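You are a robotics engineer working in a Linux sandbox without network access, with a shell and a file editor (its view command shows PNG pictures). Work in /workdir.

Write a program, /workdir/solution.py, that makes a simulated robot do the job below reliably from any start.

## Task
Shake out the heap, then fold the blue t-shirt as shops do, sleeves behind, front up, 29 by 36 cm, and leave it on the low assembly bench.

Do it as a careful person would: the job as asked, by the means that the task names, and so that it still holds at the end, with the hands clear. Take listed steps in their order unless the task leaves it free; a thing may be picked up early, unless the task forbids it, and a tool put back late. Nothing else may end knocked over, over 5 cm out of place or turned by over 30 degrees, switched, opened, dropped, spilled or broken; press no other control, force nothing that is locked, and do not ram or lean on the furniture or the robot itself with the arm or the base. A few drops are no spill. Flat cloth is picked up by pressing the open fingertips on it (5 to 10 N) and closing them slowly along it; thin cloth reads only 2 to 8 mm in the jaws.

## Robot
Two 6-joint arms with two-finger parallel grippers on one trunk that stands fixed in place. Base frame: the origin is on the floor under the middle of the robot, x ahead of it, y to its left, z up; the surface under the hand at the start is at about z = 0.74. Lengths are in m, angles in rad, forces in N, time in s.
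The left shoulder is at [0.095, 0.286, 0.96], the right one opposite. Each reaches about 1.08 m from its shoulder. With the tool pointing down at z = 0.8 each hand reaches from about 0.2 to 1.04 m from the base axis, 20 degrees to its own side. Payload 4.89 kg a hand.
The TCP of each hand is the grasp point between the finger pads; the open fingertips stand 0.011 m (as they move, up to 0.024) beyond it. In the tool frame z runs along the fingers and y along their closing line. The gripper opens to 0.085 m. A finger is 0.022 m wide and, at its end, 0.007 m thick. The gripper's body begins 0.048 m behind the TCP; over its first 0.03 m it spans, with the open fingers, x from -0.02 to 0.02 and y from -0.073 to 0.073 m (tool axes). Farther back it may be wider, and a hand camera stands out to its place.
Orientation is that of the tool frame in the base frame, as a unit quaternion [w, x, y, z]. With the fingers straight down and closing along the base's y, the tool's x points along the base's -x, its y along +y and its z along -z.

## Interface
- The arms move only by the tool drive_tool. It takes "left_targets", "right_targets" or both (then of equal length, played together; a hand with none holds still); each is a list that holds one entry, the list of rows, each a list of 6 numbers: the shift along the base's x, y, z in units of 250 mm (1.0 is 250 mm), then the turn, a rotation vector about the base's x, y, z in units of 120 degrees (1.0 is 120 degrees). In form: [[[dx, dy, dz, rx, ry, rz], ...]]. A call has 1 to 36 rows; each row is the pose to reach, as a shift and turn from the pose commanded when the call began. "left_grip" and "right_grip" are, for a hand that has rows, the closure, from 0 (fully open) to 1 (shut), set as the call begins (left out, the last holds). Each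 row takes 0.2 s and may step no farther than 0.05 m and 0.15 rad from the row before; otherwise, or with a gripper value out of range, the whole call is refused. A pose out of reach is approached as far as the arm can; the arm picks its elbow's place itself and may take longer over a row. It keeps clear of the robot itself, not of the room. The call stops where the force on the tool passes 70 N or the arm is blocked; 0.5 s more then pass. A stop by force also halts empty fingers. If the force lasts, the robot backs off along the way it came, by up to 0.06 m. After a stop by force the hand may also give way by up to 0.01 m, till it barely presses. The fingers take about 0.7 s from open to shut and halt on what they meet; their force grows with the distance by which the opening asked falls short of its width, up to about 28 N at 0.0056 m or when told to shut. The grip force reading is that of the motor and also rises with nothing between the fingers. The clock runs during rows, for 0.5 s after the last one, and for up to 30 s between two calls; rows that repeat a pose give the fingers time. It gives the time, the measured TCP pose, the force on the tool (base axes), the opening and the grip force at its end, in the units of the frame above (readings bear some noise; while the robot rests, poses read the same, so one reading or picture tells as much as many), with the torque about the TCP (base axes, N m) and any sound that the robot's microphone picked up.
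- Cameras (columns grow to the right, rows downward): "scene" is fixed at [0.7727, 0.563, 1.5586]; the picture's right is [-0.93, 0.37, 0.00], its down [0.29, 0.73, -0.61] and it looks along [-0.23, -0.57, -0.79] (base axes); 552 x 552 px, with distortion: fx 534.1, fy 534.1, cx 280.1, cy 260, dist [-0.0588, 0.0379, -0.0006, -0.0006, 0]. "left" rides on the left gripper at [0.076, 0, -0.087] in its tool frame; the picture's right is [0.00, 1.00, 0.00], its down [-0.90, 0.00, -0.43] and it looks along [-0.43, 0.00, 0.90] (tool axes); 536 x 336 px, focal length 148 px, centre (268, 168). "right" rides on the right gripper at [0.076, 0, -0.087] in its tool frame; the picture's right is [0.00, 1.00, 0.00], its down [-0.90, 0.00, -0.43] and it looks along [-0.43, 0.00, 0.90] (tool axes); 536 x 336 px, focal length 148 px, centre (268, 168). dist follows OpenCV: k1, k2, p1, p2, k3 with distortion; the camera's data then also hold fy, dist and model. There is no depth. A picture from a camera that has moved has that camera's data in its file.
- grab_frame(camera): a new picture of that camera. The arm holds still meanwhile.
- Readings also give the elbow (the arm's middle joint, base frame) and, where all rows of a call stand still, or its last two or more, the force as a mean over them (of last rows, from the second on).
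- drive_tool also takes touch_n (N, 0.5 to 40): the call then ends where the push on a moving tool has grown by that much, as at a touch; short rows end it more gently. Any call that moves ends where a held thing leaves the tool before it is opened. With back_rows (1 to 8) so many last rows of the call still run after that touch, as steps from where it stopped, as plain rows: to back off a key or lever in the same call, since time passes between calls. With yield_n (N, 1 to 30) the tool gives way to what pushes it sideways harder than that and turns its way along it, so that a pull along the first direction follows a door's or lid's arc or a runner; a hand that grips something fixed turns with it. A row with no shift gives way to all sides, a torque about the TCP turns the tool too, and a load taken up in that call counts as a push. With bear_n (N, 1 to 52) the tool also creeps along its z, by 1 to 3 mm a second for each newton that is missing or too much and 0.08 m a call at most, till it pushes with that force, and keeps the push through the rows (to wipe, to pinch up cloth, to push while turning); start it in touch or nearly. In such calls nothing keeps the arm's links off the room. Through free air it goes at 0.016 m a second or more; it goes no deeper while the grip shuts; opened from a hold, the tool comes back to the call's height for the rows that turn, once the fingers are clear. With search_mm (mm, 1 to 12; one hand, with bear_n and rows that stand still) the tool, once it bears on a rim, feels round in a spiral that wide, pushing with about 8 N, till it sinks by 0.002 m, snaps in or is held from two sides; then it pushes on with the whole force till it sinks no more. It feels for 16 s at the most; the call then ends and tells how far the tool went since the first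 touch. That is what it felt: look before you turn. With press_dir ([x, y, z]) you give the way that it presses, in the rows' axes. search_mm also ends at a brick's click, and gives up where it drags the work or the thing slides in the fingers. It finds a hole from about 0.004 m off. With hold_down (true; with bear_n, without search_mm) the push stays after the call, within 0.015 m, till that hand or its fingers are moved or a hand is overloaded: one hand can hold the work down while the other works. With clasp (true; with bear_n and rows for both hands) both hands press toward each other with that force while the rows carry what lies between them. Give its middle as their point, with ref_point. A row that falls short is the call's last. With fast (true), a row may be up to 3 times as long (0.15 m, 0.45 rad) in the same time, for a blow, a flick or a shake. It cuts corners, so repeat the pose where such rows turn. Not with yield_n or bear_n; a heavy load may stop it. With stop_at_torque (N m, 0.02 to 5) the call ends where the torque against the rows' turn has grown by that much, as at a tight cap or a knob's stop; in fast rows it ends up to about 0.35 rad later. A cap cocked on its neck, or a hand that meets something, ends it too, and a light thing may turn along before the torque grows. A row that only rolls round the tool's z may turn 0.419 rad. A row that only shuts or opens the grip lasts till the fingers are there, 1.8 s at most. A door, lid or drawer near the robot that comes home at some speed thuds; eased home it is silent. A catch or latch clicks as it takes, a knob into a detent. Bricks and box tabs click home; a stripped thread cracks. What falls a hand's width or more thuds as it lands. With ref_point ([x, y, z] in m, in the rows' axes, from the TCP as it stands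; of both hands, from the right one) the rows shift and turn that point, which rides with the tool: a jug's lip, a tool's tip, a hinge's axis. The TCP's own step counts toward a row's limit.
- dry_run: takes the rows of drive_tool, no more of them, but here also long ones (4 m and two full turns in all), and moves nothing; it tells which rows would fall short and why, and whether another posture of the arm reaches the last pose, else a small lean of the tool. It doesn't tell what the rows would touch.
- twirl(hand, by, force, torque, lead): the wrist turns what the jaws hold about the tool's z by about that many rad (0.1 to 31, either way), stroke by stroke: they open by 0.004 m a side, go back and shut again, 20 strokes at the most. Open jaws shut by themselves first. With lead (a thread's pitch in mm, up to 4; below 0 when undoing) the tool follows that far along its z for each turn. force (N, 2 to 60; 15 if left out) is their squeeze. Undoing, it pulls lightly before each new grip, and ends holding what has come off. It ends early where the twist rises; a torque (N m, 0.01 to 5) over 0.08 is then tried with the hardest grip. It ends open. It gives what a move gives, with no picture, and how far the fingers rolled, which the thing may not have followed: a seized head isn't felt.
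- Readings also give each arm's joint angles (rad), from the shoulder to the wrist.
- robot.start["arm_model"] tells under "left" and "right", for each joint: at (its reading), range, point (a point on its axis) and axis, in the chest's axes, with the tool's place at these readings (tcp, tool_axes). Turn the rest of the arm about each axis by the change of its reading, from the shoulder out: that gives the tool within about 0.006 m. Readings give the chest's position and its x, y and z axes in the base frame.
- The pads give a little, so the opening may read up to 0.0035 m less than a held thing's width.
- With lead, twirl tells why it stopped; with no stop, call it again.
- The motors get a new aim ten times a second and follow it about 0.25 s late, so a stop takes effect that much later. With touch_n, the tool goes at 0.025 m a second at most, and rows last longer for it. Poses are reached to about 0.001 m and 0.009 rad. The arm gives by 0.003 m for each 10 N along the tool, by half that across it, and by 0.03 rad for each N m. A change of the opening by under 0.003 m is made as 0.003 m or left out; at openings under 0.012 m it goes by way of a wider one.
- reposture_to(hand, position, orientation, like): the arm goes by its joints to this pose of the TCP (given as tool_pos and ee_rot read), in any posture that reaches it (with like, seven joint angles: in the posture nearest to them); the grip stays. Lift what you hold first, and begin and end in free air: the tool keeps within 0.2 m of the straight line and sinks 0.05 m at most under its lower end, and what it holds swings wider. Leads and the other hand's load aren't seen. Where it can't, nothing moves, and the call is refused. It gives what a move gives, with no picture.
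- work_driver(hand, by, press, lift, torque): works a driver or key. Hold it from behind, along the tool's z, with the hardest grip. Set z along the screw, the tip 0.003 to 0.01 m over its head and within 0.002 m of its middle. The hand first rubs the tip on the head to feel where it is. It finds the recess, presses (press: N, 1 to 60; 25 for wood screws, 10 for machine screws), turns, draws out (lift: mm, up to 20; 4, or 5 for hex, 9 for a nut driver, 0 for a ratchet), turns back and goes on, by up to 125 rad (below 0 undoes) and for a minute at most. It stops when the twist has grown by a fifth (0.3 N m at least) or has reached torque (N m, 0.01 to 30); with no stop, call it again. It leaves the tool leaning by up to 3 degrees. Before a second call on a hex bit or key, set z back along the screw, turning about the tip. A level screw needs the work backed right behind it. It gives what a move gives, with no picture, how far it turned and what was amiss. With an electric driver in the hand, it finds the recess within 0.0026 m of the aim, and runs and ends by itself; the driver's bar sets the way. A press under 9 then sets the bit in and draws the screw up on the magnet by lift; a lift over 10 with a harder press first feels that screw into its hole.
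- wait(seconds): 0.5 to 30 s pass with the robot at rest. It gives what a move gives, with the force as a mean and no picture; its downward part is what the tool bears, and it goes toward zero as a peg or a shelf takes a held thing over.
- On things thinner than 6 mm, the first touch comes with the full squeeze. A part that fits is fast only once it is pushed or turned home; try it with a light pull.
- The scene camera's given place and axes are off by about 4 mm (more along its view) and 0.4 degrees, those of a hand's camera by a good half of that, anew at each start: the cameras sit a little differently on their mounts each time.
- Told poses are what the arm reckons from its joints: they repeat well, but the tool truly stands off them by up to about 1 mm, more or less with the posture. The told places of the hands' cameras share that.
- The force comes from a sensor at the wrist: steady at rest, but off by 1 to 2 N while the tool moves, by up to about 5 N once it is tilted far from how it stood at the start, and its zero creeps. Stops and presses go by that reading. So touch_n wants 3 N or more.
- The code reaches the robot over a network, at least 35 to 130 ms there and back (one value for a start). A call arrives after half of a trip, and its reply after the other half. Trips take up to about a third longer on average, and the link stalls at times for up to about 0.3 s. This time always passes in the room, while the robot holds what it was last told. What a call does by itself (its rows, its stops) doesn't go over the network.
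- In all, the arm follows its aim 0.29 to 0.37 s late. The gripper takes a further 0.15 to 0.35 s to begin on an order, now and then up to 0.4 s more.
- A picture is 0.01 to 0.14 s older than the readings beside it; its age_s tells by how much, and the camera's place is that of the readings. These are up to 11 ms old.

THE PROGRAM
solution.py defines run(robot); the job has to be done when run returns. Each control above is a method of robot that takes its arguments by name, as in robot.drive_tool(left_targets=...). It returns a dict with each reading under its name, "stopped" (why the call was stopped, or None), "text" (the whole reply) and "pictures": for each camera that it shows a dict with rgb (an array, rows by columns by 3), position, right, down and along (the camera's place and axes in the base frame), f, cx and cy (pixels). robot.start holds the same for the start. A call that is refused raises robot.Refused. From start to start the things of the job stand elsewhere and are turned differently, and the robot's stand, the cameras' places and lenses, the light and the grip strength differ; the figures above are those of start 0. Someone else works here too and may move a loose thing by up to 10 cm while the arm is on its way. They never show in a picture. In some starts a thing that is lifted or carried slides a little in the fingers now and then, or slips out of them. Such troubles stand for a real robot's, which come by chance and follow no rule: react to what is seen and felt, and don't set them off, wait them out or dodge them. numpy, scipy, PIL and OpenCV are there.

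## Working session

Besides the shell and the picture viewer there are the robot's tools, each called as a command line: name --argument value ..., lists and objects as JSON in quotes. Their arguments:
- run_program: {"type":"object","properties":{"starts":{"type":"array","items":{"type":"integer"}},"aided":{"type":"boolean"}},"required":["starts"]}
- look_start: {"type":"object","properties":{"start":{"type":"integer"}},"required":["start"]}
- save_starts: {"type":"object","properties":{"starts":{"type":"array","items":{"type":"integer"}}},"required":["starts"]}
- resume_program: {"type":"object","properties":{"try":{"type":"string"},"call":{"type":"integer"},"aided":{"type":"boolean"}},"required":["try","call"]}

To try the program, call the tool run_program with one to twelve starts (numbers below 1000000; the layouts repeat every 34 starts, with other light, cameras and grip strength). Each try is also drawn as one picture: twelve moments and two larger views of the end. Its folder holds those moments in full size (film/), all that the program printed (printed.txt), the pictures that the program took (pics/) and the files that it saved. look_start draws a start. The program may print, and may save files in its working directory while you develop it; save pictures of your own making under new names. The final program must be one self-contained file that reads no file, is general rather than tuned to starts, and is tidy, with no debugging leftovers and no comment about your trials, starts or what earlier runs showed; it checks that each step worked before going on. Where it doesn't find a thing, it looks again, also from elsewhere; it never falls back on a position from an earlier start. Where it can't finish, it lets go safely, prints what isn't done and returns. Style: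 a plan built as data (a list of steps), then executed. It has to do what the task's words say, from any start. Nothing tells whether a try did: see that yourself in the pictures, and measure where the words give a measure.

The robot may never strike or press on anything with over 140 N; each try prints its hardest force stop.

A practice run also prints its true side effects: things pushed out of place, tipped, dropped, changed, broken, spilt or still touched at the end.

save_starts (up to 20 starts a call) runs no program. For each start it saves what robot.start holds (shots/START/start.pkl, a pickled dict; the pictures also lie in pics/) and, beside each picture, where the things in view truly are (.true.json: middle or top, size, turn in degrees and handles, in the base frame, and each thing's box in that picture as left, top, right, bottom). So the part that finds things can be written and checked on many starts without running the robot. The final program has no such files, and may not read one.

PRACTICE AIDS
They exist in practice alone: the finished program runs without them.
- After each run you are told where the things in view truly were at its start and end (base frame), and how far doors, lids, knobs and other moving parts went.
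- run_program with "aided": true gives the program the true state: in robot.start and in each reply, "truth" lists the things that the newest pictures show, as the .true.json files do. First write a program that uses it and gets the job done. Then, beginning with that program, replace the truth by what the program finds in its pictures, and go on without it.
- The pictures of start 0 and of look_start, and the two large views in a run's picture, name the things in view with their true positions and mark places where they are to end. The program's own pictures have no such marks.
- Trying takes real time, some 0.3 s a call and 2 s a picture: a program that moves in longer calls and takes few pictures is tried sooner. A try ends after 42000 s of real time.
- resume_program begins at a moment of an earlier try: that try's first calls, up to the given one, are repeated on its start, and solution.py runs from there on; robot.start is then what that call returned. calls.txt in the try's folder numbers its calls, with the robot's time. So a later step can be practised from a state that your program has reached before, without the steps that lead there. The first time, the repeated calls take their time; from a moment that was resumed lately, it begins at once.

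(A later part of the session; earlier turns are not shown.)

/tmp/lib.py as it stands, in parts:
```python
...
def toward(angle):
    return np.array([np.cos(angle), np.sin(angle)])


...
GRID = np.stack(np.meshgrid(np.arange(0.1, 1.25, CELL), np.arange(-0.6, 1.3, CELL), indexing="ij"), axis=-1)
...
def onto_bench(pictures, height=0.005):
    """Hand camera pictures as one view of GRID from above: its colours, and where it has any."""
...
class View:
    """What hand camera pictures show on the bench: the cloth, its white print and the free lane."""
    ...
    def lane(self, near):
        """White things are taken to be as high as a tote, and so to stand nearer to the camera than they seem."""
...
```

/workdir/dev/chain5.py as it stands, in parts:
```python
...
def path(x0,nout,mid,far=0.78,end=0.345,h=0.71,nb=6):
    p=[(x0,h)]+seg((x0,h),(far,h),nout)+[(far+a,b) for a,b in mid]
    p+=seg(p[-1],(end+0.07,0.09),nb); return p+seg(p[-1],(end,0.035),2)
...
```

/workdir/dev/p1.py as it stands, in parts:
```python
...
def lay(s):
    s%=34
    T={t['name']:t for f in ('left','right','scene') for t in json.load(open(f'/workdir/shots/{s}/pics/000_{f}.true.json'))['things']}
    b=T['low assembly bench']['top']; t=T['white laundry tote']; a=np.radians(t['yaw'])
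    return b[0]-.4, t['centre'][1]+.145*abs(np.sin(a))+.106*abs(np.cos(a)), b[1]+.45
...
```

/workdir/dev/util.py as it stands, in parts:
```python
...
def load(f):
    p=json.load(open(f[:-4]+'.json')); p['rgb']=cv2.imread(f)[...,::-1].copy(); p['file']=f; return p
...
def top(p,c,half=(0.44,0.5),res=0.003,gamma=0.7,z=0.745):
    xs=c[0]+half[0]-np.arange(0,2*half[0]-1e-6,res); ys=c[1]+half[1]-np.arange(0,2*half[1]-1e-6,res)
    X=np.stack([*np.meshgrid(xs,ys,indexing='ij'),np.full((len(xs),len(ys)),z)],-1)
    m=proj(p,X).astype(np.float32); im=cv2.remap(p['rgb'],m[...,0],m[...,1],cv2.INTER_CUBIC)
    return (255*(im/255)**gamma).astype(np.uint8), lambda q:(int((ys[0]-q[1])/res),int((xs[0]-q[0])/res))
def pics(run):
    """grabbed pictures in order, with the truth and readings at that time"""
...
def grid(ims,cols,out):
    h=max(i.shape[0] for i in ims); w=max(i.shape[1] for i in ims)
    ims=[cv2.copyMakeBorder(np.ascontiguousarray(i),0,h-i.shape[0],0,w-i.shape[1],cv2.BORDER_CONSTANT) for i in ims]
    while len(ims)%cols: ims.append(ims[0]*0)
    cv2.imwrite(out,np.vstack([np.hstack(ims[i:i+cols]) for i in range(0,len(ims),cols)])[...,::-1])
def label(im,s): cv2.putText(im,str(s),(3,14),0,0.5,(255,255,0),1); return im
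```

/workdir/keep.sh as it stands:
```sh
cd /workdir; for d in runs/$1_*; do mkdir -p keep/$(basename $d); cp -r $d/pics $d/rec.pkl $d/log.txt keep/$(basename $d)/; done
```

```bash
cd /workdir; sh keep.sh 014; cut -c1-200 keep/014_start30/log.txt
```

```text
   # VAR 2
1 [80] t=94.8 spread/lift n=9 L(0.374 0.698 1.458) w3.9 F(-0.4 -1.7 -1.2) R(0.374 0.290 1.456) w3.9 F(0.7 0.3 -2.7) 
2 [120] t=96.2 spread/stretch/carry n=1 L(0.374 0.706 1.458) w3.9 F(0.8 -1.7 -0.9) R(0.373 0.283 1.455) w3.9 F(0.2 2.8 -2.5) STOP stopped in row 1 (left hand): the force on the tool changed by as much
3 [143] t=97.2 spread/stretch/carry n=1 L(0.375 0.700 1.458) w3.9 F(1.7 -1.3 -0.4) R(0.374 0.288 1.455) w3.9 F(0.8 2.4 -2.0) 
4 pic scene pics (0.11, [[0.357, 0.701, 1.431], [0.391, 0.284, 1.438], [0.371, 0.249, 0.921], [0.368, 0.698, 0.933]], [0.384, 0.473, 0.811])
   # LAND orig a
5 pic scene land (0.11, [[0.357, 0.701, 1.43], [0.391, 0.284, 1.437], [0.371, 0.255, 0.921], [0.369, 0.701, 0.933]], [0.384, 0.471, 0.811])
6 [208] t=99.6 lay/carry n=6 L(0.634 0.698 1.270) w3.9 F(-0.2 -1.8 -1.3) R(0.634 0.288 1.271) w3.6 F(0.1 1.6 -2.1) 
7 pic left land/pics (0.22, [[0.612, 0.702, 1.247], [0.651, 0.281, 1.254], [0.713, 0.268, 0.742], [0.666, 0.731, 0.747]], [0.48, 0.459, 0.742])
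   # LAND orig b
8 pic scene land (0.22, [[0.611, 0.702, 1.247], [0.65, 0.281, 1.255], [0.697, 0.263, 0.741], [0.665, 0.731, 0.747]], [0.48, 0.459, 0.742])
9 [249] t=101.2 lay/carry n=3 L(0.734 0.698 1.171) w3.9 F(-0.4 -2.4 0.0) R(0.734 0.288 1.171) w3.6 F(-0.2 1.7 -1.4) 
10 pic left land/pics (0.34, [[0.714, 0.701, 1.146], [0.752, 0.28, 1.156], [0.717, 0.276, 0.741], [0.668, 0.728, 0.743]], [0.48, 0.458, 0.742])
   # LAND again at once
11 pic scene land (0.33, [[0.713, 0.702, 1.146], [0.752, 0.281, 1.156], [0.717, 0.276, 0.741], [0.668, 0.728, 0.743]], [0.48, 0.458, 0.742])
12 [351] t=105.5 lay/carry n=15 L(0.735 0.700 1.168) w3.9 F(0.1 -1.4 -1.0) R(0.736 0.289 1.168) w3.6 F(-0.1 2.5 -1.3) 
13 pic left land/pics (0.31, [[0.714, 0.702, 1.145], [0.753, 0.28, 1.155], [0.728, 0.312, 0.742], [0.668, 0.689, 0.743]], [0.487, 0.463, 0.742])
14 pic scene  (0.31, [[0.714, 0.702, 1.145], [0.753, 0.28, 1.155], [0.728, 0.312, 0.742], [0.668, 0.689, 0.743]], [0.487, 0.463, 0.742])
15 [399] t=108.0 lay/carry n=6 L(0.374 0.699 1.460) w3.9 F(0.4 -2.2 -0.8) R(0.373 0.287 1.462) w3.6 F(0.7 1.9 -1.3) 
16 [457] t=111.8 shake n=8 L(0.374 0.700 1.461) w3.9 F(-0.4 -2.3 -0.8) R(0.374 0.288 1.461) w3.6 F(0.6 1.6 -2.1) 
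17 pic scene pics (0.11, [[0.355, 0.702, 1.435], [0.39, 0.284, 1.442], [0.402, 0.244, 0.922], [0.389, 0.719, 0.918]], [0.388, 0.469, 0.811])
   # LAND shake
18 pic scene land (0.11, [[0.355, 0.702, 1.435], [0.39, 0.284, 1.442], [0.398, 0.245, 0.923], [0.387, 0.719, 0.918]], [0.388, 0.468, 0.811])
19 [519] t=114.7 lay/carry n=9 L(0.735 0.698 1.171) w3.9 F(0.5 -1.6 -0.1) R(0.734 0.287 1.171) w3.6 F(0.4 2.7 -0.3) 
20 pic left land/pics (0.35, [[0.715, 0.701, 1.146], [0.752, 0.28, 1.156], [0.693, 0.289, 0.741], [0.64, 0.706, 0.744]], [0.459, 0.46, 0.742])
   # LAND fast
21 pic scene land (0.35, [[0.715, 0.701, 1.145], [0.752, 0.28, 1.156], [0.693, 0.289, 0.741], [0.64, 0.706, 0.744]], [0.459, 0.46, 0.742])
22 [598] t=118.5 lay/carry n=13 L(0.736 0.698 1.199) w3.9 F(0.1 -2.4 -0.6) R(0.736 0.287 1.200) w3.6 F(0.8 3.0 -2.0) 
23 pic left land/pics (0.25, [[0.718, 0.702, 1.172], [0.754, 0.281, 1.182], [0.784, 0.296, 0.741], [0.712, 0.683, 0.742]], [0.548, 0.454, 0.742])
   # LAND toward
24 pic scene land (0.25, [[0.717, 0.702, 1.174], [0.753, 0.281, 1.185], [0.784, 0.296, 0.741], [0.712, 0.683, 0.742]], [0.548, 0.454, 0.742])
25 [679] t=122.3 lay/carry n=14 L(0.307 0.698 1.169) w3.9 F(-0.1 -3.5 0.0) R(0.308 0.288 1.169) w3.6 F(0.5 4.5 0.1) 
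26 pic scene land/pics (0.45, [[0.285, 0.704, 1.148], [0.314, 0.272, 1.144], [0.44, 0.243, 0.741], [0.444, 0.697, 0.741]], [0.602, 0.472, 0.745])
   # LAND away after toward
27 pic scene land (0.45, [[0.285, 0.704, 1.148], [0.314, 0.272, 1.144], [0.44, 0.243, 0.741], [0.444, 0.697, 0.741]], [0.602, 0.472, 0.745])
28 [776] t=126.7 lay/carry n=15 L(0.737 0.698 1.171) w3.9 F(0.7 -2.1 -0.2) R(0.737 0.287 1.171) w3.6 F(0.3 1.5 -1.6) 
29 pic left land/pics (0.37, [[0.716, 0.702, 1.146], [0.753, 0.28, 1.155], [0.678, 0.282, 0.741], [0.638, 0.719, 0.743]], [0.461, 0.458, 0.742])
   # LAND wipe
30 pic scene land (0.37, [[0.716, 0.702, 1.147], [0.753, 0.28, 1.155], [0.678, 0.282, 0.741], [0.638, 0.719, 0.743]], [0.461, 0.458, 0.742])
31 [898] t=132.4 lay/carry n=22 L(0.735 0.698 1.192) w3.9 F(0.5 -0.6 0.4) R(0.735 0.287 1.191) w3.1 F(0.0 1.9 -1.9) 
32 pic left land/pics (0.3, [[0.717, 0.7, 1.164], [0.754, 0.281, 1.172], [0.736, 0.292, 0.741], [0.674, 0.721, 0.743]], [0.522, 0.455, 0.742])
33 pic scene  (0.3, [[0.717, 0.7, 1.163], [0.754, 0.281, 1.172], [0.736, 0.292, 0.741], [0.674, 0.721, 0.743]], [0.522, 0.455, 0.742])
34 [946] t=134.6 lay/carry n=6 L(0.374 0.699 1.458) w3.9 F(1.0 -2.0 -1.3) R(0.374 0.288 1.459) w3.1 F(1.2 2.3 -2.3) 
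35 [986] t=136.9  n=8 L(0.375 0.699 1.458) w3.9 F(0.1 -1.8 -1.4) R(0.374 0.288 1.458) w3.1 F(-0.2 2.4 -1.6) 
36 pic scene pics (0.1, [[0.356, 0.702, 1.433], [0.391, 0.283, 1.437], [0.438, 0.255, 0.92], [0.387, 0.718, 0.909]], [0.397, 0.466, 0.804])
   # LAND rest, slow
37 pic scene land (0.1, [[0.356, 0.702, 1.433], [0.391, 0.283, 1.437], [0.432, 0.259, 0.92], [0.383, 0.718, 0.91]], [0.401, 0.467, 0.804])
38 [1072] t=141.4 lay/carry n=17 L(0.735 0.699 1.171) w3.9 F(0.1 -2.7 -0.2) R(0.735 0.288 1.171) w3.1 F(-0.4 1.8 -0.8) 
39 pic left land/pics (0.39, [[0.715, 0.702, 1.146], [0.753, 0.281, 1.154], [0.665, 0.246, 0.741], [0.569, 0.741, 0.742]], [0.459, 0.46, 0.742])
40 pic scene  (0.39, [[0.714, 0.702, 1.147], [0.753, 0.281, 1.154], [0.665, 0.246, 0.741], [0.569, 0.741, 0.742]], [0.459, 0.46, 0.742])
41 [1132] t=143.9 lay/carry n=7 L(0.755 0.700 0.790) w3.9 F(0.7 -2.7 0.6) R(0.755 0.288 0.790) w3.1 F(-0.4 3.2 0.4) 
42 [1168] t=145.4 release n=1 L(0.754 0.699 0.789) w40.0 F(0.9 0.1 0.0) R(0.755 0.288 0.789) w40.3 F(0.3 1.3 -0.7) 
43 [1200] t=146.8 release n=3 L(0.755 0.699 0.940) w40.0 F(0.7 -0.2 -0.8) R(0.755 0.288 0.870) w40.3 F(0.1 0.4 -0.9) 
44 [1208] t=149.9 survey n=6 L(0.581 0.496 1.359) w85.3 F(0.0 -0.4 -0.1) R(0.421 -0.341 1.101) w85.3 F(-0.3 1.3 0.0) 
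45 pic left survey (0.46, [[0.732, 0.704, 0.751], [0.771, 0.274, 0.775], [0.664, 0.247, 0.741], [0.58, 0.748, 0.76]], [0.459, 0.459, 0.742])
```

```bash
cd /workdir; python3 - <<'E'
import sys; sys.path[:0]=['dev','/tmp','.']
from util import *
ims=[]
for p in pics('keep/014_start30'):
    if p['n'] not in (7,10,13,20,23,26,29,32,39,45): continue
    nk=p['truth']['neck']
    im,f=top(p,(nk[0]+(.13 if p['n']!=26 else -.1),nk[1]),(.22,.36),.0015)
    g=im.astype(float); im=np.clip((g-g[g>0].mean())*1.8+128,0,255).astype(np.uint8)
    for q,c in zip(p['truth']['own_corners']+[nk],[(255,0,0)]*2+[(0,255,255)]*2+[(255,255,0)]):
        if q[2]<.8: cv2.circle(im,f(q),3,c,-1)
    ims.append(label(im,p['n']))
P=pics('keep/014_start30')
for n in (4,5,8,11,17,36): ims.append(label(cv2.resize([p for p in P if p['n']==n][0]['rgb'][150:450,100:],None,fx=1,fy=1),n))
grid(ims,4,'v/a.png')
E
```

```text
(no output)
```

View /workdir/v/a.png

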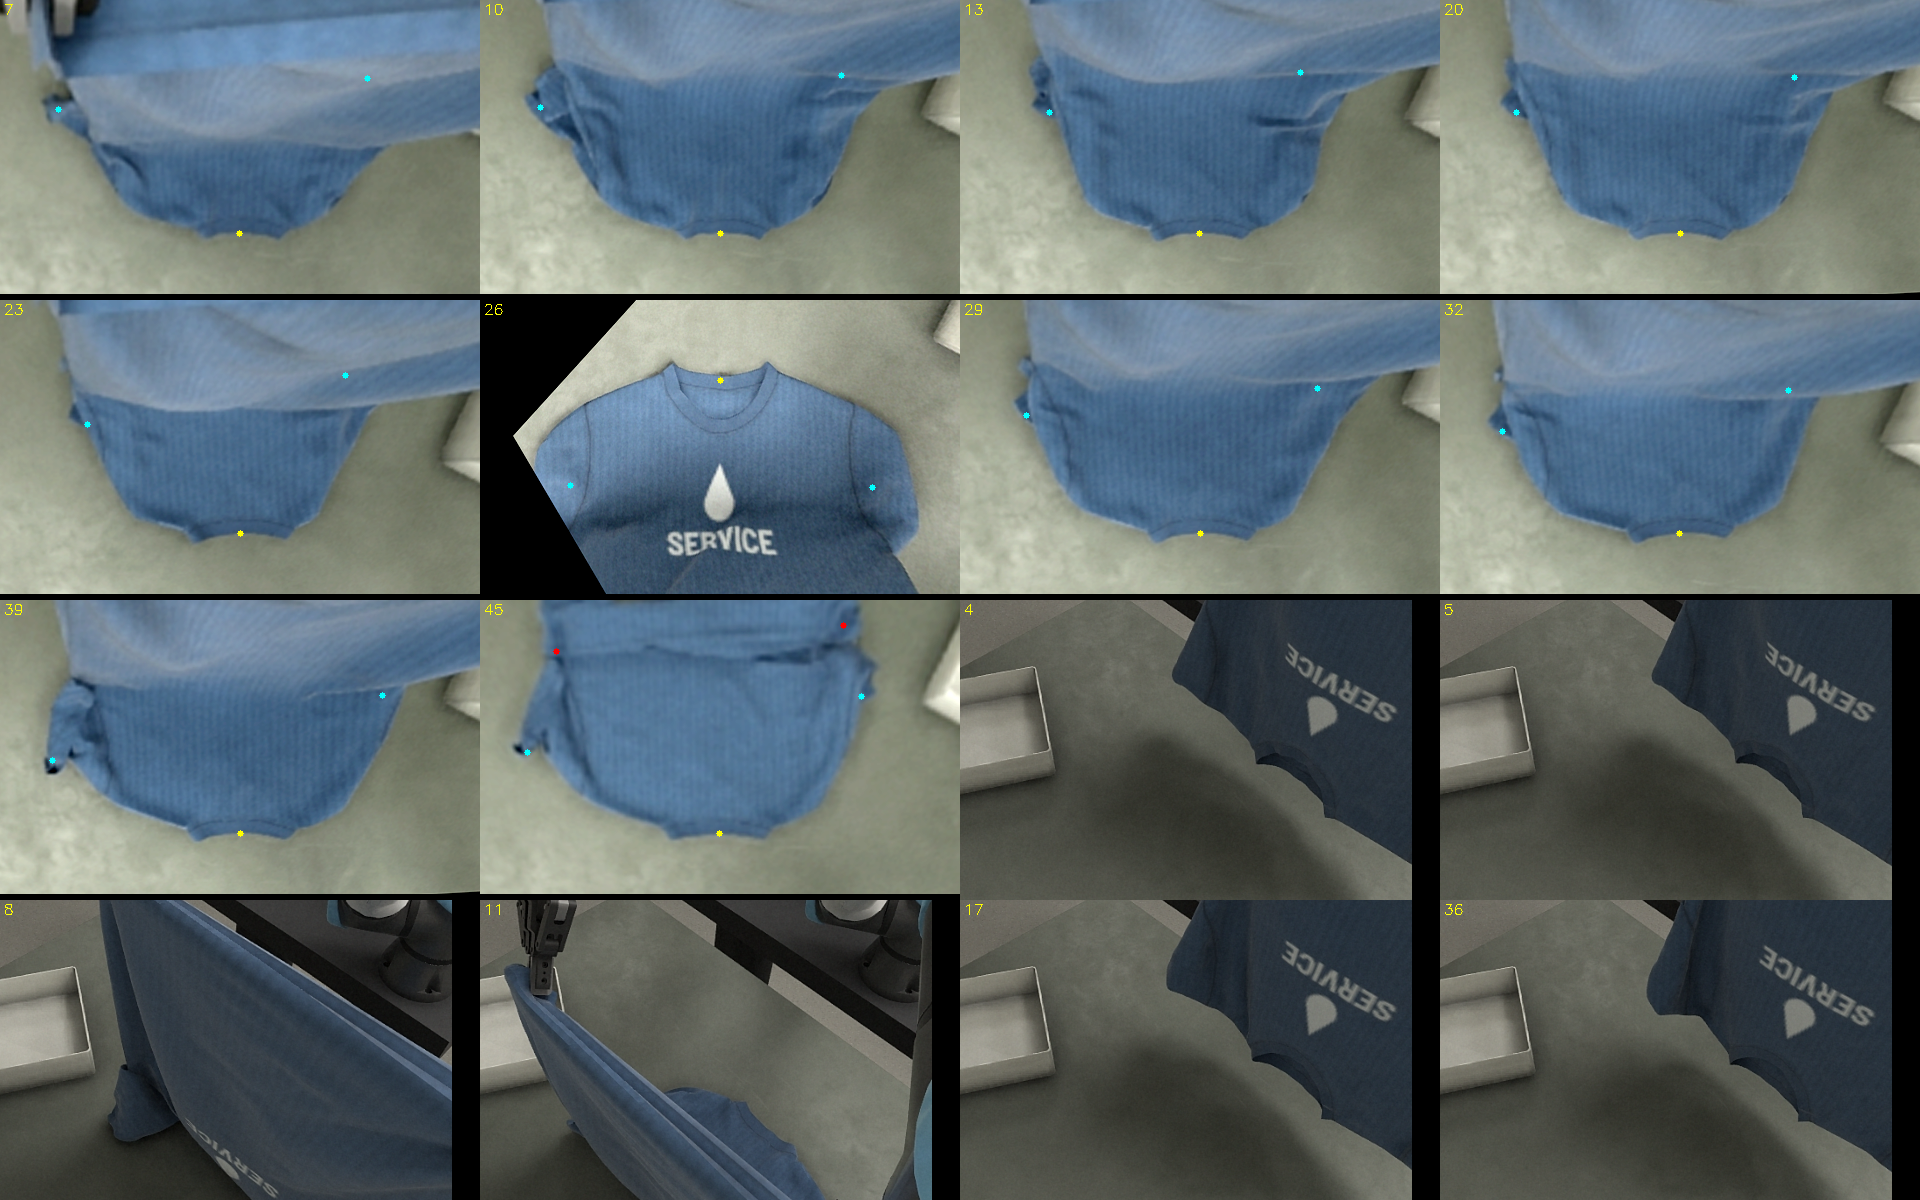

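```bash
cd /workdir; cat > dev/allviews.py <<'E'
import sys,pickle,os,glob; sys.path[:0]=['dev','/tmp','.']
from p1 import *
def groups(run):
    P=[p for p in pics(run) if p['cam']=='left']; G=[]
    rec=pickle.load(open(run+'/rec.pkl','rb'))
    for p in P:
        if p['position'][2]<1.38 or p['st']['left_gripper_width']<.08: continue
        if G and p['n']==G[-1][-1]['n']+2: G[-1].append(p)
        else: G.append([p])
    return G
def allviews(pattern='keep/0*'):
    for run in sorted(glob.glob(pattern)):
        s=int(run.split('start')[-1].split('_')[0])
        for g in groups(run):
            v=S.View(g); yield f"{run[6:8]}/{s}:{g[0]['n']}",g,v,S.View(g[:1]).lane(lay(s)[0])
def canvas(g,L,res=.004):
    c,_=S.onto_bench(g); im=(255*(c/255)**.7).astype(np.uint8)
    i0=int((L.near-.06-.1)/S.CELL); j0=int(((L.right+L.left)/2-.47+.6)/S.CELL); im=im[i0:i0+205,j0:j0+230][::-1,::-1]
    k=S.CELL/res; im=cv2.resize(im,None,fx=k,fy=k,interpolation=cv2.INTER_CUBIC)
    return im,lambda q:(int((j0+229.5-(q[1]+.6)/S.CELL)*k),int((i0+204.5-(q[0]-.1)/S.CELL)*k))
E
cat > dev/c1.py <<'E'
from allviews import *
from scipy import ndimage
US=np.linspace(-.13,.13,27)
def prof(u): return np.interp(np.abs(u),(0,.04,.062,.075,.09,.2,.27),(.022,.019,.01,0,.014,.058,.09))
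def fit(v,us,angles):
    D=(ndimage.distance_transform_edt(~v.cloth)-ndimage.distance_transform_edt(v.cloth)); D=(D-.5*np.sign(D))*S.CELL
    D=ndimage.gaussian_filter(D,.7)
    best=(9,)
    for a in angles:
        al=S.toward(a); ac=np.array([-al[1],al[0]]); T=np.outer(us,ac)+np.outer(prof(us)-.022,al)
        look=lambda P:ndimage.map_coordinates(D,np.moveaxis((P-S.GRID[0,0])/S.CELL,-1,0),order=1)
        O=v.outline[look(v.outline+.03*al)<-.012]
        if not len(O): continue
        r=look(O[:,None]+T); r-=np.clip(r.mean(1,keepdims=True),-.006,.006); c=np.sqrt((r**2).mean(1)); i=c.argmin()
        if c[i]<best[0]: best=(c[i],O[i],a,O[i]+T,r[i])
    return best
if __name__=='__main__':
    ims=[]
    for name,g,v,L in allviews():
        if v.area<.115: continue
        b=fit(v,US,np.arange(0,6.28,.06)); im,f=canvas(g,L,.0052)
        for q in b[3]: cv2.circle(im,f(q),1,(255,255,0) if b[0]<.003 else (255,0,0),-1)
        ims.append(label(im,f'{name} {b[0]*1000:.1f}'))
    grid(ims,11,'v/a.png'); print(len(ims))
E
time python3 dev/c1.py
```

```text
81
real	0m16.393s
user	0m16.051s
sys	0m0.691s
```

View /workdir/v/a.png

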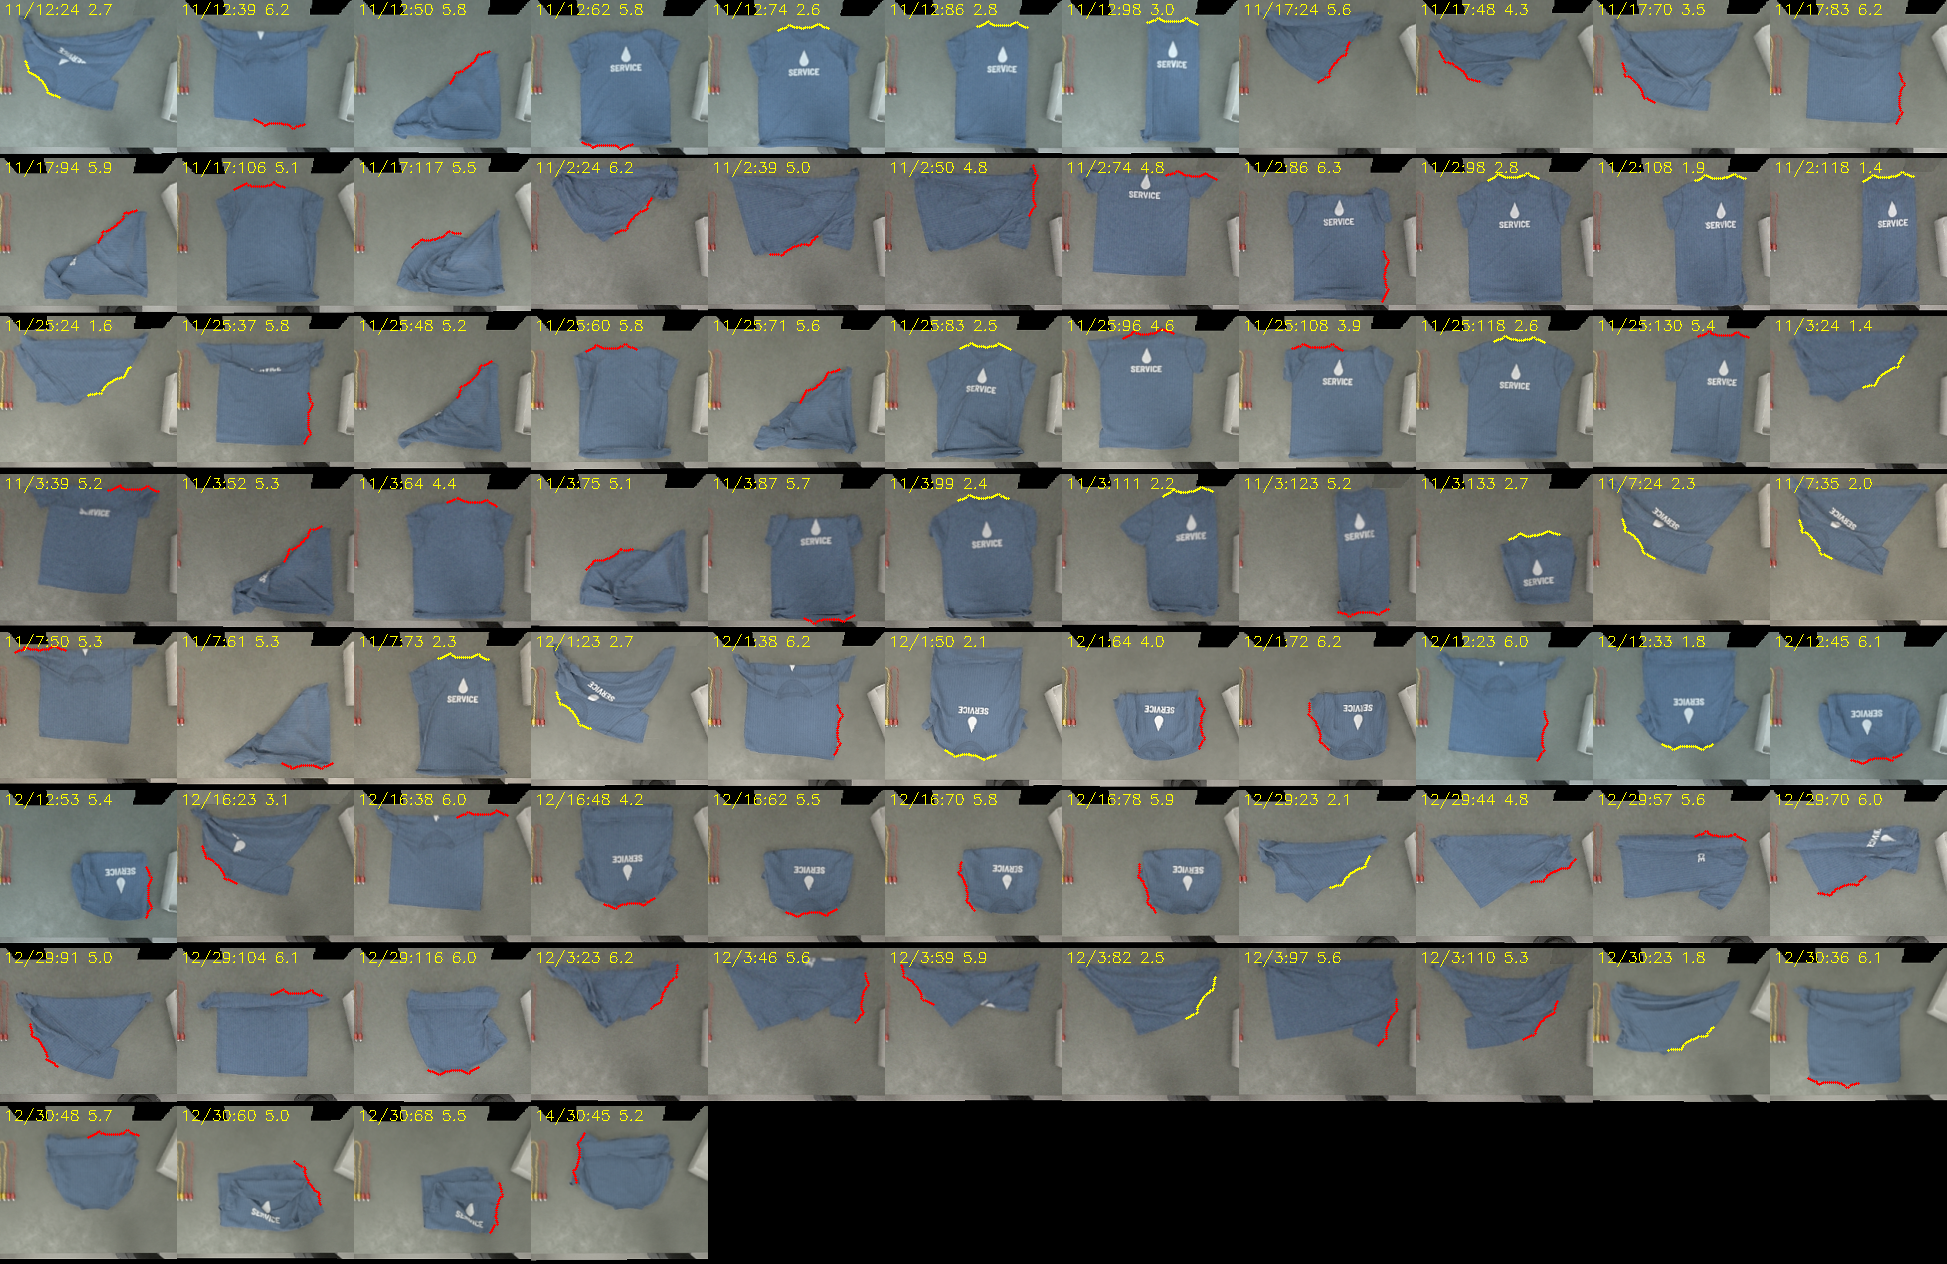

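```bash
cd /workdir; ls; wc -l src/*.py dev/*.py; cat build.sh; cat src/a_head.py src/b_kin.py src/c_motion.py
```

```text
build.sh
dev
keep
keep.sh
pics
runs
shots
sim
solution.py
src
src_011
src_012A
src_old
start0
v
    43 src/a_head.py
   111 src/b_kin.py
   120 src/c_motion.py
   149 src/d_view.py
   159 src/e_work.py
   227 src/f_plan.py
    20 dev/allviews.py
    24 dev/c1.py
    43 dev/chain.py
    11 dev/chain2.py
    18 dev/chain3.py
    41 dev/chain4.py
    20 dev/chain5.py
    15 dev/chain6.py
    13 dev/e1.py
    20 dev/e2.py
    69 dev/e3.py
    35 dev/e4.py
    27 dev/e5.py
    23 dev/exp1.py
    51 dev/feas.py
    24 dev/feas2.py
    15 dev/fitbody.py
    35 dev/fitcol.py
    30 dev/fitcol2.py
    21 dev/hang.py
    21 dev/heaps.py
    68 dev/lib0.py
    34 dev/mock0.py
    72 dev/mock1.py
    11 dev/mont.py
    16 dev/overview.py
    30 dev/p1.py
    15 dev/p2.py
    22 dev/p3.py
    16 dev/p4.py
     9 dev/p5.py
    10 dev/p6.py
    62 dev/proxy.py
    19 dev/s1.py
    34 dev/util.py
    12 dev/v10.py
    13 dev/v11.py
    11 dev/v5.py
    20 dev/v5b.py
     9 dev/v8.py
    11 dev/v9.py
     5 dev/var.py
    15 dev/z1.py
  1899 total
cd /workdir; cat src/*.py dev/var.py > /tmp/lib.py; cat src/*.py dev/var.py dev/proxy.py > solution.py; python3 -c "import solution"
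"""Shake out a heaped t-shirt and fold it as shops do: sleeves behind, front up."""
from collections import Counter
from dataclasses import dataclass
from typing import Callable

import cv2
import numpy as np
from scipy import ndimage
from scipy.spatial import cKDTree
from scipy.spatial.transform import Rotation

HANDS = ("left", "right")
BENCH_Z, BENCH_DEPTH, TOTE_HEIGHT = 0.74, 0.8, 0.075
UP = np.array([0.0, 0.0, 1.0])


class Setback(Exception):
    """A step did not have the result that the next one needs."""


# ---------------------------------------------------------------- plane geometry

def unit(v):
    return np.asarray(v, float) / max(np.linalg.norm(v), 1e-9)


def heading(v):
    return float(np.arctan2(v[1], v[0]))


def toward(angle):
    return np.array([np.cos(angle), np.sin(angle)])


def wrap(angle, period=2 * np.pi):
    return (angle + period / 2) % period - period / 2


def above(xy, height):
    """The point at a height over the bench top."""
    return np.array([xy[0], xy[1], BENCH_Z + height])


# ---------------------------------------------------------------- arm geometry

SIDE = {"left": 1.0, "right": -1.0}
ARM_BASE = {hand: np.array([0.06, 0.42 * SIDE[hand], 0.96]) for hand in HANDS}
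UPPER_ARM, FOREARM, WRIST_OFFSET, WRIST_LINK, TOOL_LENGTH = 0.425, 0.3922, 0.1335, 0.0999, 0.2422
ARM_RADII = np.repeat([0.068, 0.092, 0.057, 0.101, 0.068, 0.05, 0.042, 0.054], [1, 1, 6, 1, 2, 5, 4, 2])
WRIST_SPHERES = slice(14, 17)
ARM_CLEARANCES = (0.07, 0.05, 0.03)
MAX_TWIST, LOW_REACH = 2.0, 0.985
GRIPPER_SPHERES = np.array([(0.076, 0, -0.1, 0.028), (0, 0.055, -0.065, 0.02), (0, -0.055, -0.065, 0.02),
                            (0, 0, -0.11, 0.04), (0, 0, -0.17, 0.045), (0, 0, -0.24, 0.06)])
FINGERS_DOWN = Rotation.from_matrix(np.diag([-1.0, 1.0, -1.0]))
LEANS = np.array([(a, b, 0.0) for a in range(-18, 19) for b in range(-18, 19) if np.hypot(a, b) <= 18]) * 0.08


def tool_turn(yaw=0.0, lean=0.0):
    """Fingers down and closing across the direction yaw, their tips swung toward it by lean."""
    return Rotation.from_euler("ZY", np.stack(np.broadcast_arrays(yaw, np.negative(lean)), -1)) * FINGERS_DOWN


def yaw_of(turn):
    return heading(turn.apply([0.0, 1.0, 0.0])) - np.pi / 2


def outward(hand, position):
    return heading(position[:2] - ARM_BASE[hand][:2])


def postures(hand, position, turns):
    """For each turn of the tool at a position: whether it is reached with ease, and spheres that cover the arm."""
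    def dot(a, b):
        return np.sum(a * b, axis=-1, keepdims=True)

    mirror = np.array([1.0, SIDE[hand], 1.0])
    axes = turns.as_matrix().reshape(-1, 3, 3)
    tool_x, tool_z = axes[:, :, 0] * mirror, axes[:, :, 2] * mirror
    tcp = (position - ARM_BASE[hand]) * mirror
    wrist = tcp - TOOL_LENGTH * tool_z
    radius = np.hypot(wrist[:, :1], wrist[:, 1:2])
    pan = np.arctan2(wrist[:, 1:2], wrist[:, :1]) + np.arcsin(np.minimum(WRIST_OFFSET / radius, 1.0))
    ahead = np.hstack([np.cos(pan), np.sin(pan), 0 * pan])
    aside = np.cross(UP, ahead)
    link = dot(tool_z, ahead) * UP - tool_z[:, 2:] * ahead
    link /= np.sqrt(dot(link, link)) + 1e-9
    offset = WRIST_OFFSET * aside
    forearm_end = wrist - WRIST_LINK * link + offset
    span = np.sqrt(dot(forearm_end, forearm_end))
    roll = np.arctan2(dot(link, np.cross(tool_x, tool_z)), -dot(link, tool_x))
    bend = np.arccos(np.clip((UPPER_ARM ** 2 + span ** 2 - FOREARM ** 2) / (2 * UPPER_ARM * span), -1, 1))
    slope = np.arctan2(forearm_end[:, 2:], dot(forearm_end, ahead)) + bend
    elbow = UPPER_ARM * (np.cos(slope) * ahead + np.sin(slope) * UP)
    reached = ((radius > 0.27) & (wrist[:, :1] > 0.19) & (np.abs(dot(tool_z, aside)) < 0.92)
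               & (span > 0.19) & (span < 0.803) & (np.abs(roll) < 2.9))
    spheres = ([-0.3 * offset, -1.15 * offset] + [part * elbow - offset for part in np.linspace(0.15, 0.9, 6)]
               + [elbow - part * offset for part in (1.15, 0.55)]
               + [elbow + part * (forearm_end - elbow) for part in np.linspace(0, 1, 5)]
               + [forearm_end - offset / 2, forearm_end - offset - 0.02 * link]
               + [wrist + along * tool_z for along in (-0.025, 0.03, 0.08, 0.13, 0.18)])
    return reached[:, 0], np.stack(spheres, axis=1) * mirror + ARM_BASE[hand]


def cheapest_turns(options, clearance):
    """Of each hand's (position, turns, costs), the pair that is reached and keeps the arms apart, or None."""
    usable = []
    for hand in HANDS:
        position, turns, costs = options[hand]
        reached, spheres = postures(hand, position, turns)
        order = np.argsort(costs)
        order = order[reached[order] | (len(costs) == 1)]
        usable.append((order, costs[order], spheres[order]))
    (left, left_costs, left_spheres), (right, right_costs, right_spheres) = usable
    limits = (ARM_RADII[:, None] + ARM_RADII + clearance) ** 2
    best, least = None, np.inf
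    for index, cost, spheres in zip(left, left_costs, left_spheres):
        others = right_spheres[:np.searchsorted(right_costs, least - cost)]
        if not len(others):
            break
        gaps = np.sum(others ** 2, axis=2, keepdims=True) + np.sum(spheres ** 2, axis=1) - 2 * others @ spheres.T
        clear = np.flatnonzero(np.all(gaps > limits, axis=(1, 2)))
        if len(clear):
            best, least = (index, right[clear[0]]), cost + right_costs[clear[0]]
    return best and {hand: options[hand][1][index] for hand, index in zip(HANDS, best)}


def crowding(hand, position, turns, right_bound):
    """For each turn, how deep the gripper, its camera or the wrist come into the bench or a tote beyond right_bound."""
    gripper = position + GRIPPER_SPHERES[:, :3] @ turns.as_matrix().transpose(0, 2, 1)
    centres = np.concatenate([gripper, postures(hand, position, turns)[1][:, WRIST_SPHERES]], axis=1)
    radii = np.r_[GRIPPER_SPHERES[:, 3], ARM_RADII[WRIST_SPHERES] + 0.015]
    over_bench = centres[..., 2] - radii - BENCH_Z
    off_tote = np.maximum(over_bench - TOTE_HEIGHT, centres[..., 1] - radii - right_bound)
    return np.maximum(0.01 - np.minimum(over_bench, off_tote), 0).max(axis=1)


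def fixed_option(position, turn):
    return position, Rotation.concatenate([turn]), np.zeros(1)


def lean_options(position, turn):
    return position, Rotation.from_rotvec(LEANS) * turn, np.sum(LEANS ** 2, axis=1)


def pinch_options(hand, xy, closing):
    """Turns that put both fingertips on the bench at xy, the cheapest upright and closing along a direction."""
    off, lean = (grid.ravel() for grid in np.meshgrid(np.arange(24) * np.pi / 12, np.arange(-8, 8) * 0.1))
    yaw = closing + np.pi / 2 + off
    twist = np.abs(wrap(yaw - outward(hand, xy)))
    costs = 0.25 * wrap(off, np.pi) ** 2 + lean ** 2 + 0.012 * twist ** 2
    return above(xy, 0.02), tool_turn(yaw, lean)[twist < MAX_TWIST], costs[twist < MAX_TWIST]


# ---------------------------------------------------------------- moving the hands

ROW_TIME, ROW_SHIFT, ROW_TURN, MAX_ROWS = 0.2, 0.25, np.radians(120), 36
PLAIN_ROW, FAST_ROW = (0.049, 0.14), (0.148, 0.43)
FULL_OPENING, EMPTY_OPENING = 0.085, 0.0012


@dataclass
class Waypoint:
    position: np.ndarray
    turn: Rotation
    speed: float = 0.45


class Arms:
    """Both arms, driven through waypoints in the base frame."""

    def __init__(self, robot):
        self.robot = robot
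        self.readings = robot.start
        self.right_bound = -np.inf

    def position(self, hand):
        return np.array(self.readings[hand + "_tool_pos"], float)

    def turn(self, hand):
        return Rotation.from_quat(np.roll(self.readings[hand + "_ee_rot"], -1))

    def poses(self, hands):
        return {hand: (self.position(hand), self.turn(hand)) for hand in hands}

    def distance_to(self, poses):
        return max(np.linalg.norm(self.position(hand) - position) for hand, (position, _) in poses.items())

    def holds(self, hand):
        return EMPTY_OPENING < self.readings[hand + "_gripper_width"] < 0.03

    def picture(self, camera):
        return self.robot.grab_frame(camera=camera)["pictures"][camera]

    def drive(self, rows, openings=None, **options):
        """One call of drive_tool; gives the reason if it stopped early."""
        for hand in rows:
            options[hand + "_targets"] = [np.asarray(rows[hand], float).tolist()]
        for hand, opening in (openings or {}).items():
            options[hand + "_grip"] = 1.0 - opening / FULL_OPENING
        try:
            self.readings = self.robot.drive_tool(**options)
        except self.robot.Refused as refusal:
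            raise Setback(f"a move was refused: {refusal}") from refusal
        return self.readings["stopped"]

    def stay(self, hands, rows, opening=None, **options):
        openings = None if opening is None else dict.fromkeys(hands, opening)
        return self.drive({hand: np.zeros((rows, 6)) for hand in hands}, openings, **options)

    def choose(self, options):
        """The cheapest turns for the hands that have options, while any other hand stays where it is."""
        options = {hand: (position, turns, costs + 40 * crowding(hand, position, turns, self.right_bound))
                   for hand, (position, turns, costs) in options.items()}
        options = {hand: options.get(hand) or fixed_option(self.position(hand), self.turn(hand)) for hand in HANDS}
        return next(filter(None, (cheapest_turns(options, clearance) for clearance in ARM_CLEARANCES)), None)

    def leaned(self, poses):
        """The poses, with the tools leaning as far as reach and the room between the arms demand."""
        turns = self.choose({hand: lean_options(*pose) for hand, pose in poses.items()})
        return {hand: (position, turns[hand] if turns else turn) for hand, (position, turn) in poses.items()}

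    def poses_along(self, routes, limits):
        """Row by row, the poses of the hands on routes of equally many waypoints."""
        poses = [self.poses(routes)]
        for leg in zip(*routes.values()):
            goal = {hand: (w.position, w.turn) for hand, w in zip(routes, leg)}
            step = min(w.speed for w in leg) * ROW_TIME
            for pose in between(poses[-1], self.leaned(goal), step, 0.8 * limits[1]):
                poses += between(poses[-1], self.leaned(pose), *limits)
        return poses

    def follow(self, routes, openings=None, touch=None):
        """Move the hands together through their waypoints, or with touch until they meet that force."""
        options, limits = ({"touch_n": touch}, PLAIN_ROW) if touch else ({"fast": True}, FAST_ROW)
        poses, shortfalls = self.poses_along(routes, limits), 0
        while len(poses) > 1:
            rows = rows_of_call(poses)
            count = min(map(len, rows.values()))
            stopped = self.drive(rows, openings, **options)
            if stopped and touch:
                return
            if stopped or shortfalls > 3:
                raise Setback(stopped or "a hand does not get to its place")
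            if self.distance_to(poses[count]) > 0.015:
                shortfalls += 1
                count = min(np.argmin([self.distance_to(pose) for pose in poses[:count + 1]]) + 2, len(poses) - 1)
                here = self.poses(routes)
                poses[count:count + 1] = [here] + between(here, poses[count], *limits)
            poses, openings = poses[count:], None


def rows_of_call(poses):
    """As many of the poses after the first as one call takes, as rows of drive_tool."""
    rows = {hand: [] for hand in poses[0]}
    for pose in poses[1:MAX_ROWS + 1]:
        for hand, (position, turn) in poses[0].items():
            rows[hand].append(np.r_[(pose[hand][0] - position) / ROW_SHIFT,
                                    (pose[hand][1] * turn.inv()).as_rotvec() / ROW_TURN])
        if any(np.linalg.norm(rows[hand][-1][3:]) > 1.2 for hand in rows):
            break
    return rows


def between(start, goal, step, turn_step):
    """Evenly spaced poses of the hands after start, up to and with goal."""
    shifts = {hand: goal[hand][0] - start[hand][0] for hand in goal}
    turns = {hand: (goal[hand][1] * start[hand][1].inv()).as_rotvec() for hand in goal}
    count = int(np.ceil(max(max(np.linalg.norm(shifts[hand]) / step, np.linalg.norm(turns[hand]) / turn_step, 1)
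                            for hand in goal)))
    return [{hand: (start[hand][0] + part * shifts[hand], Rotation.from_rotvec(part * turns[hand]) * start[hand][1])
             for hand in goal} for part in np.arange(1, count + 1) / count]
```

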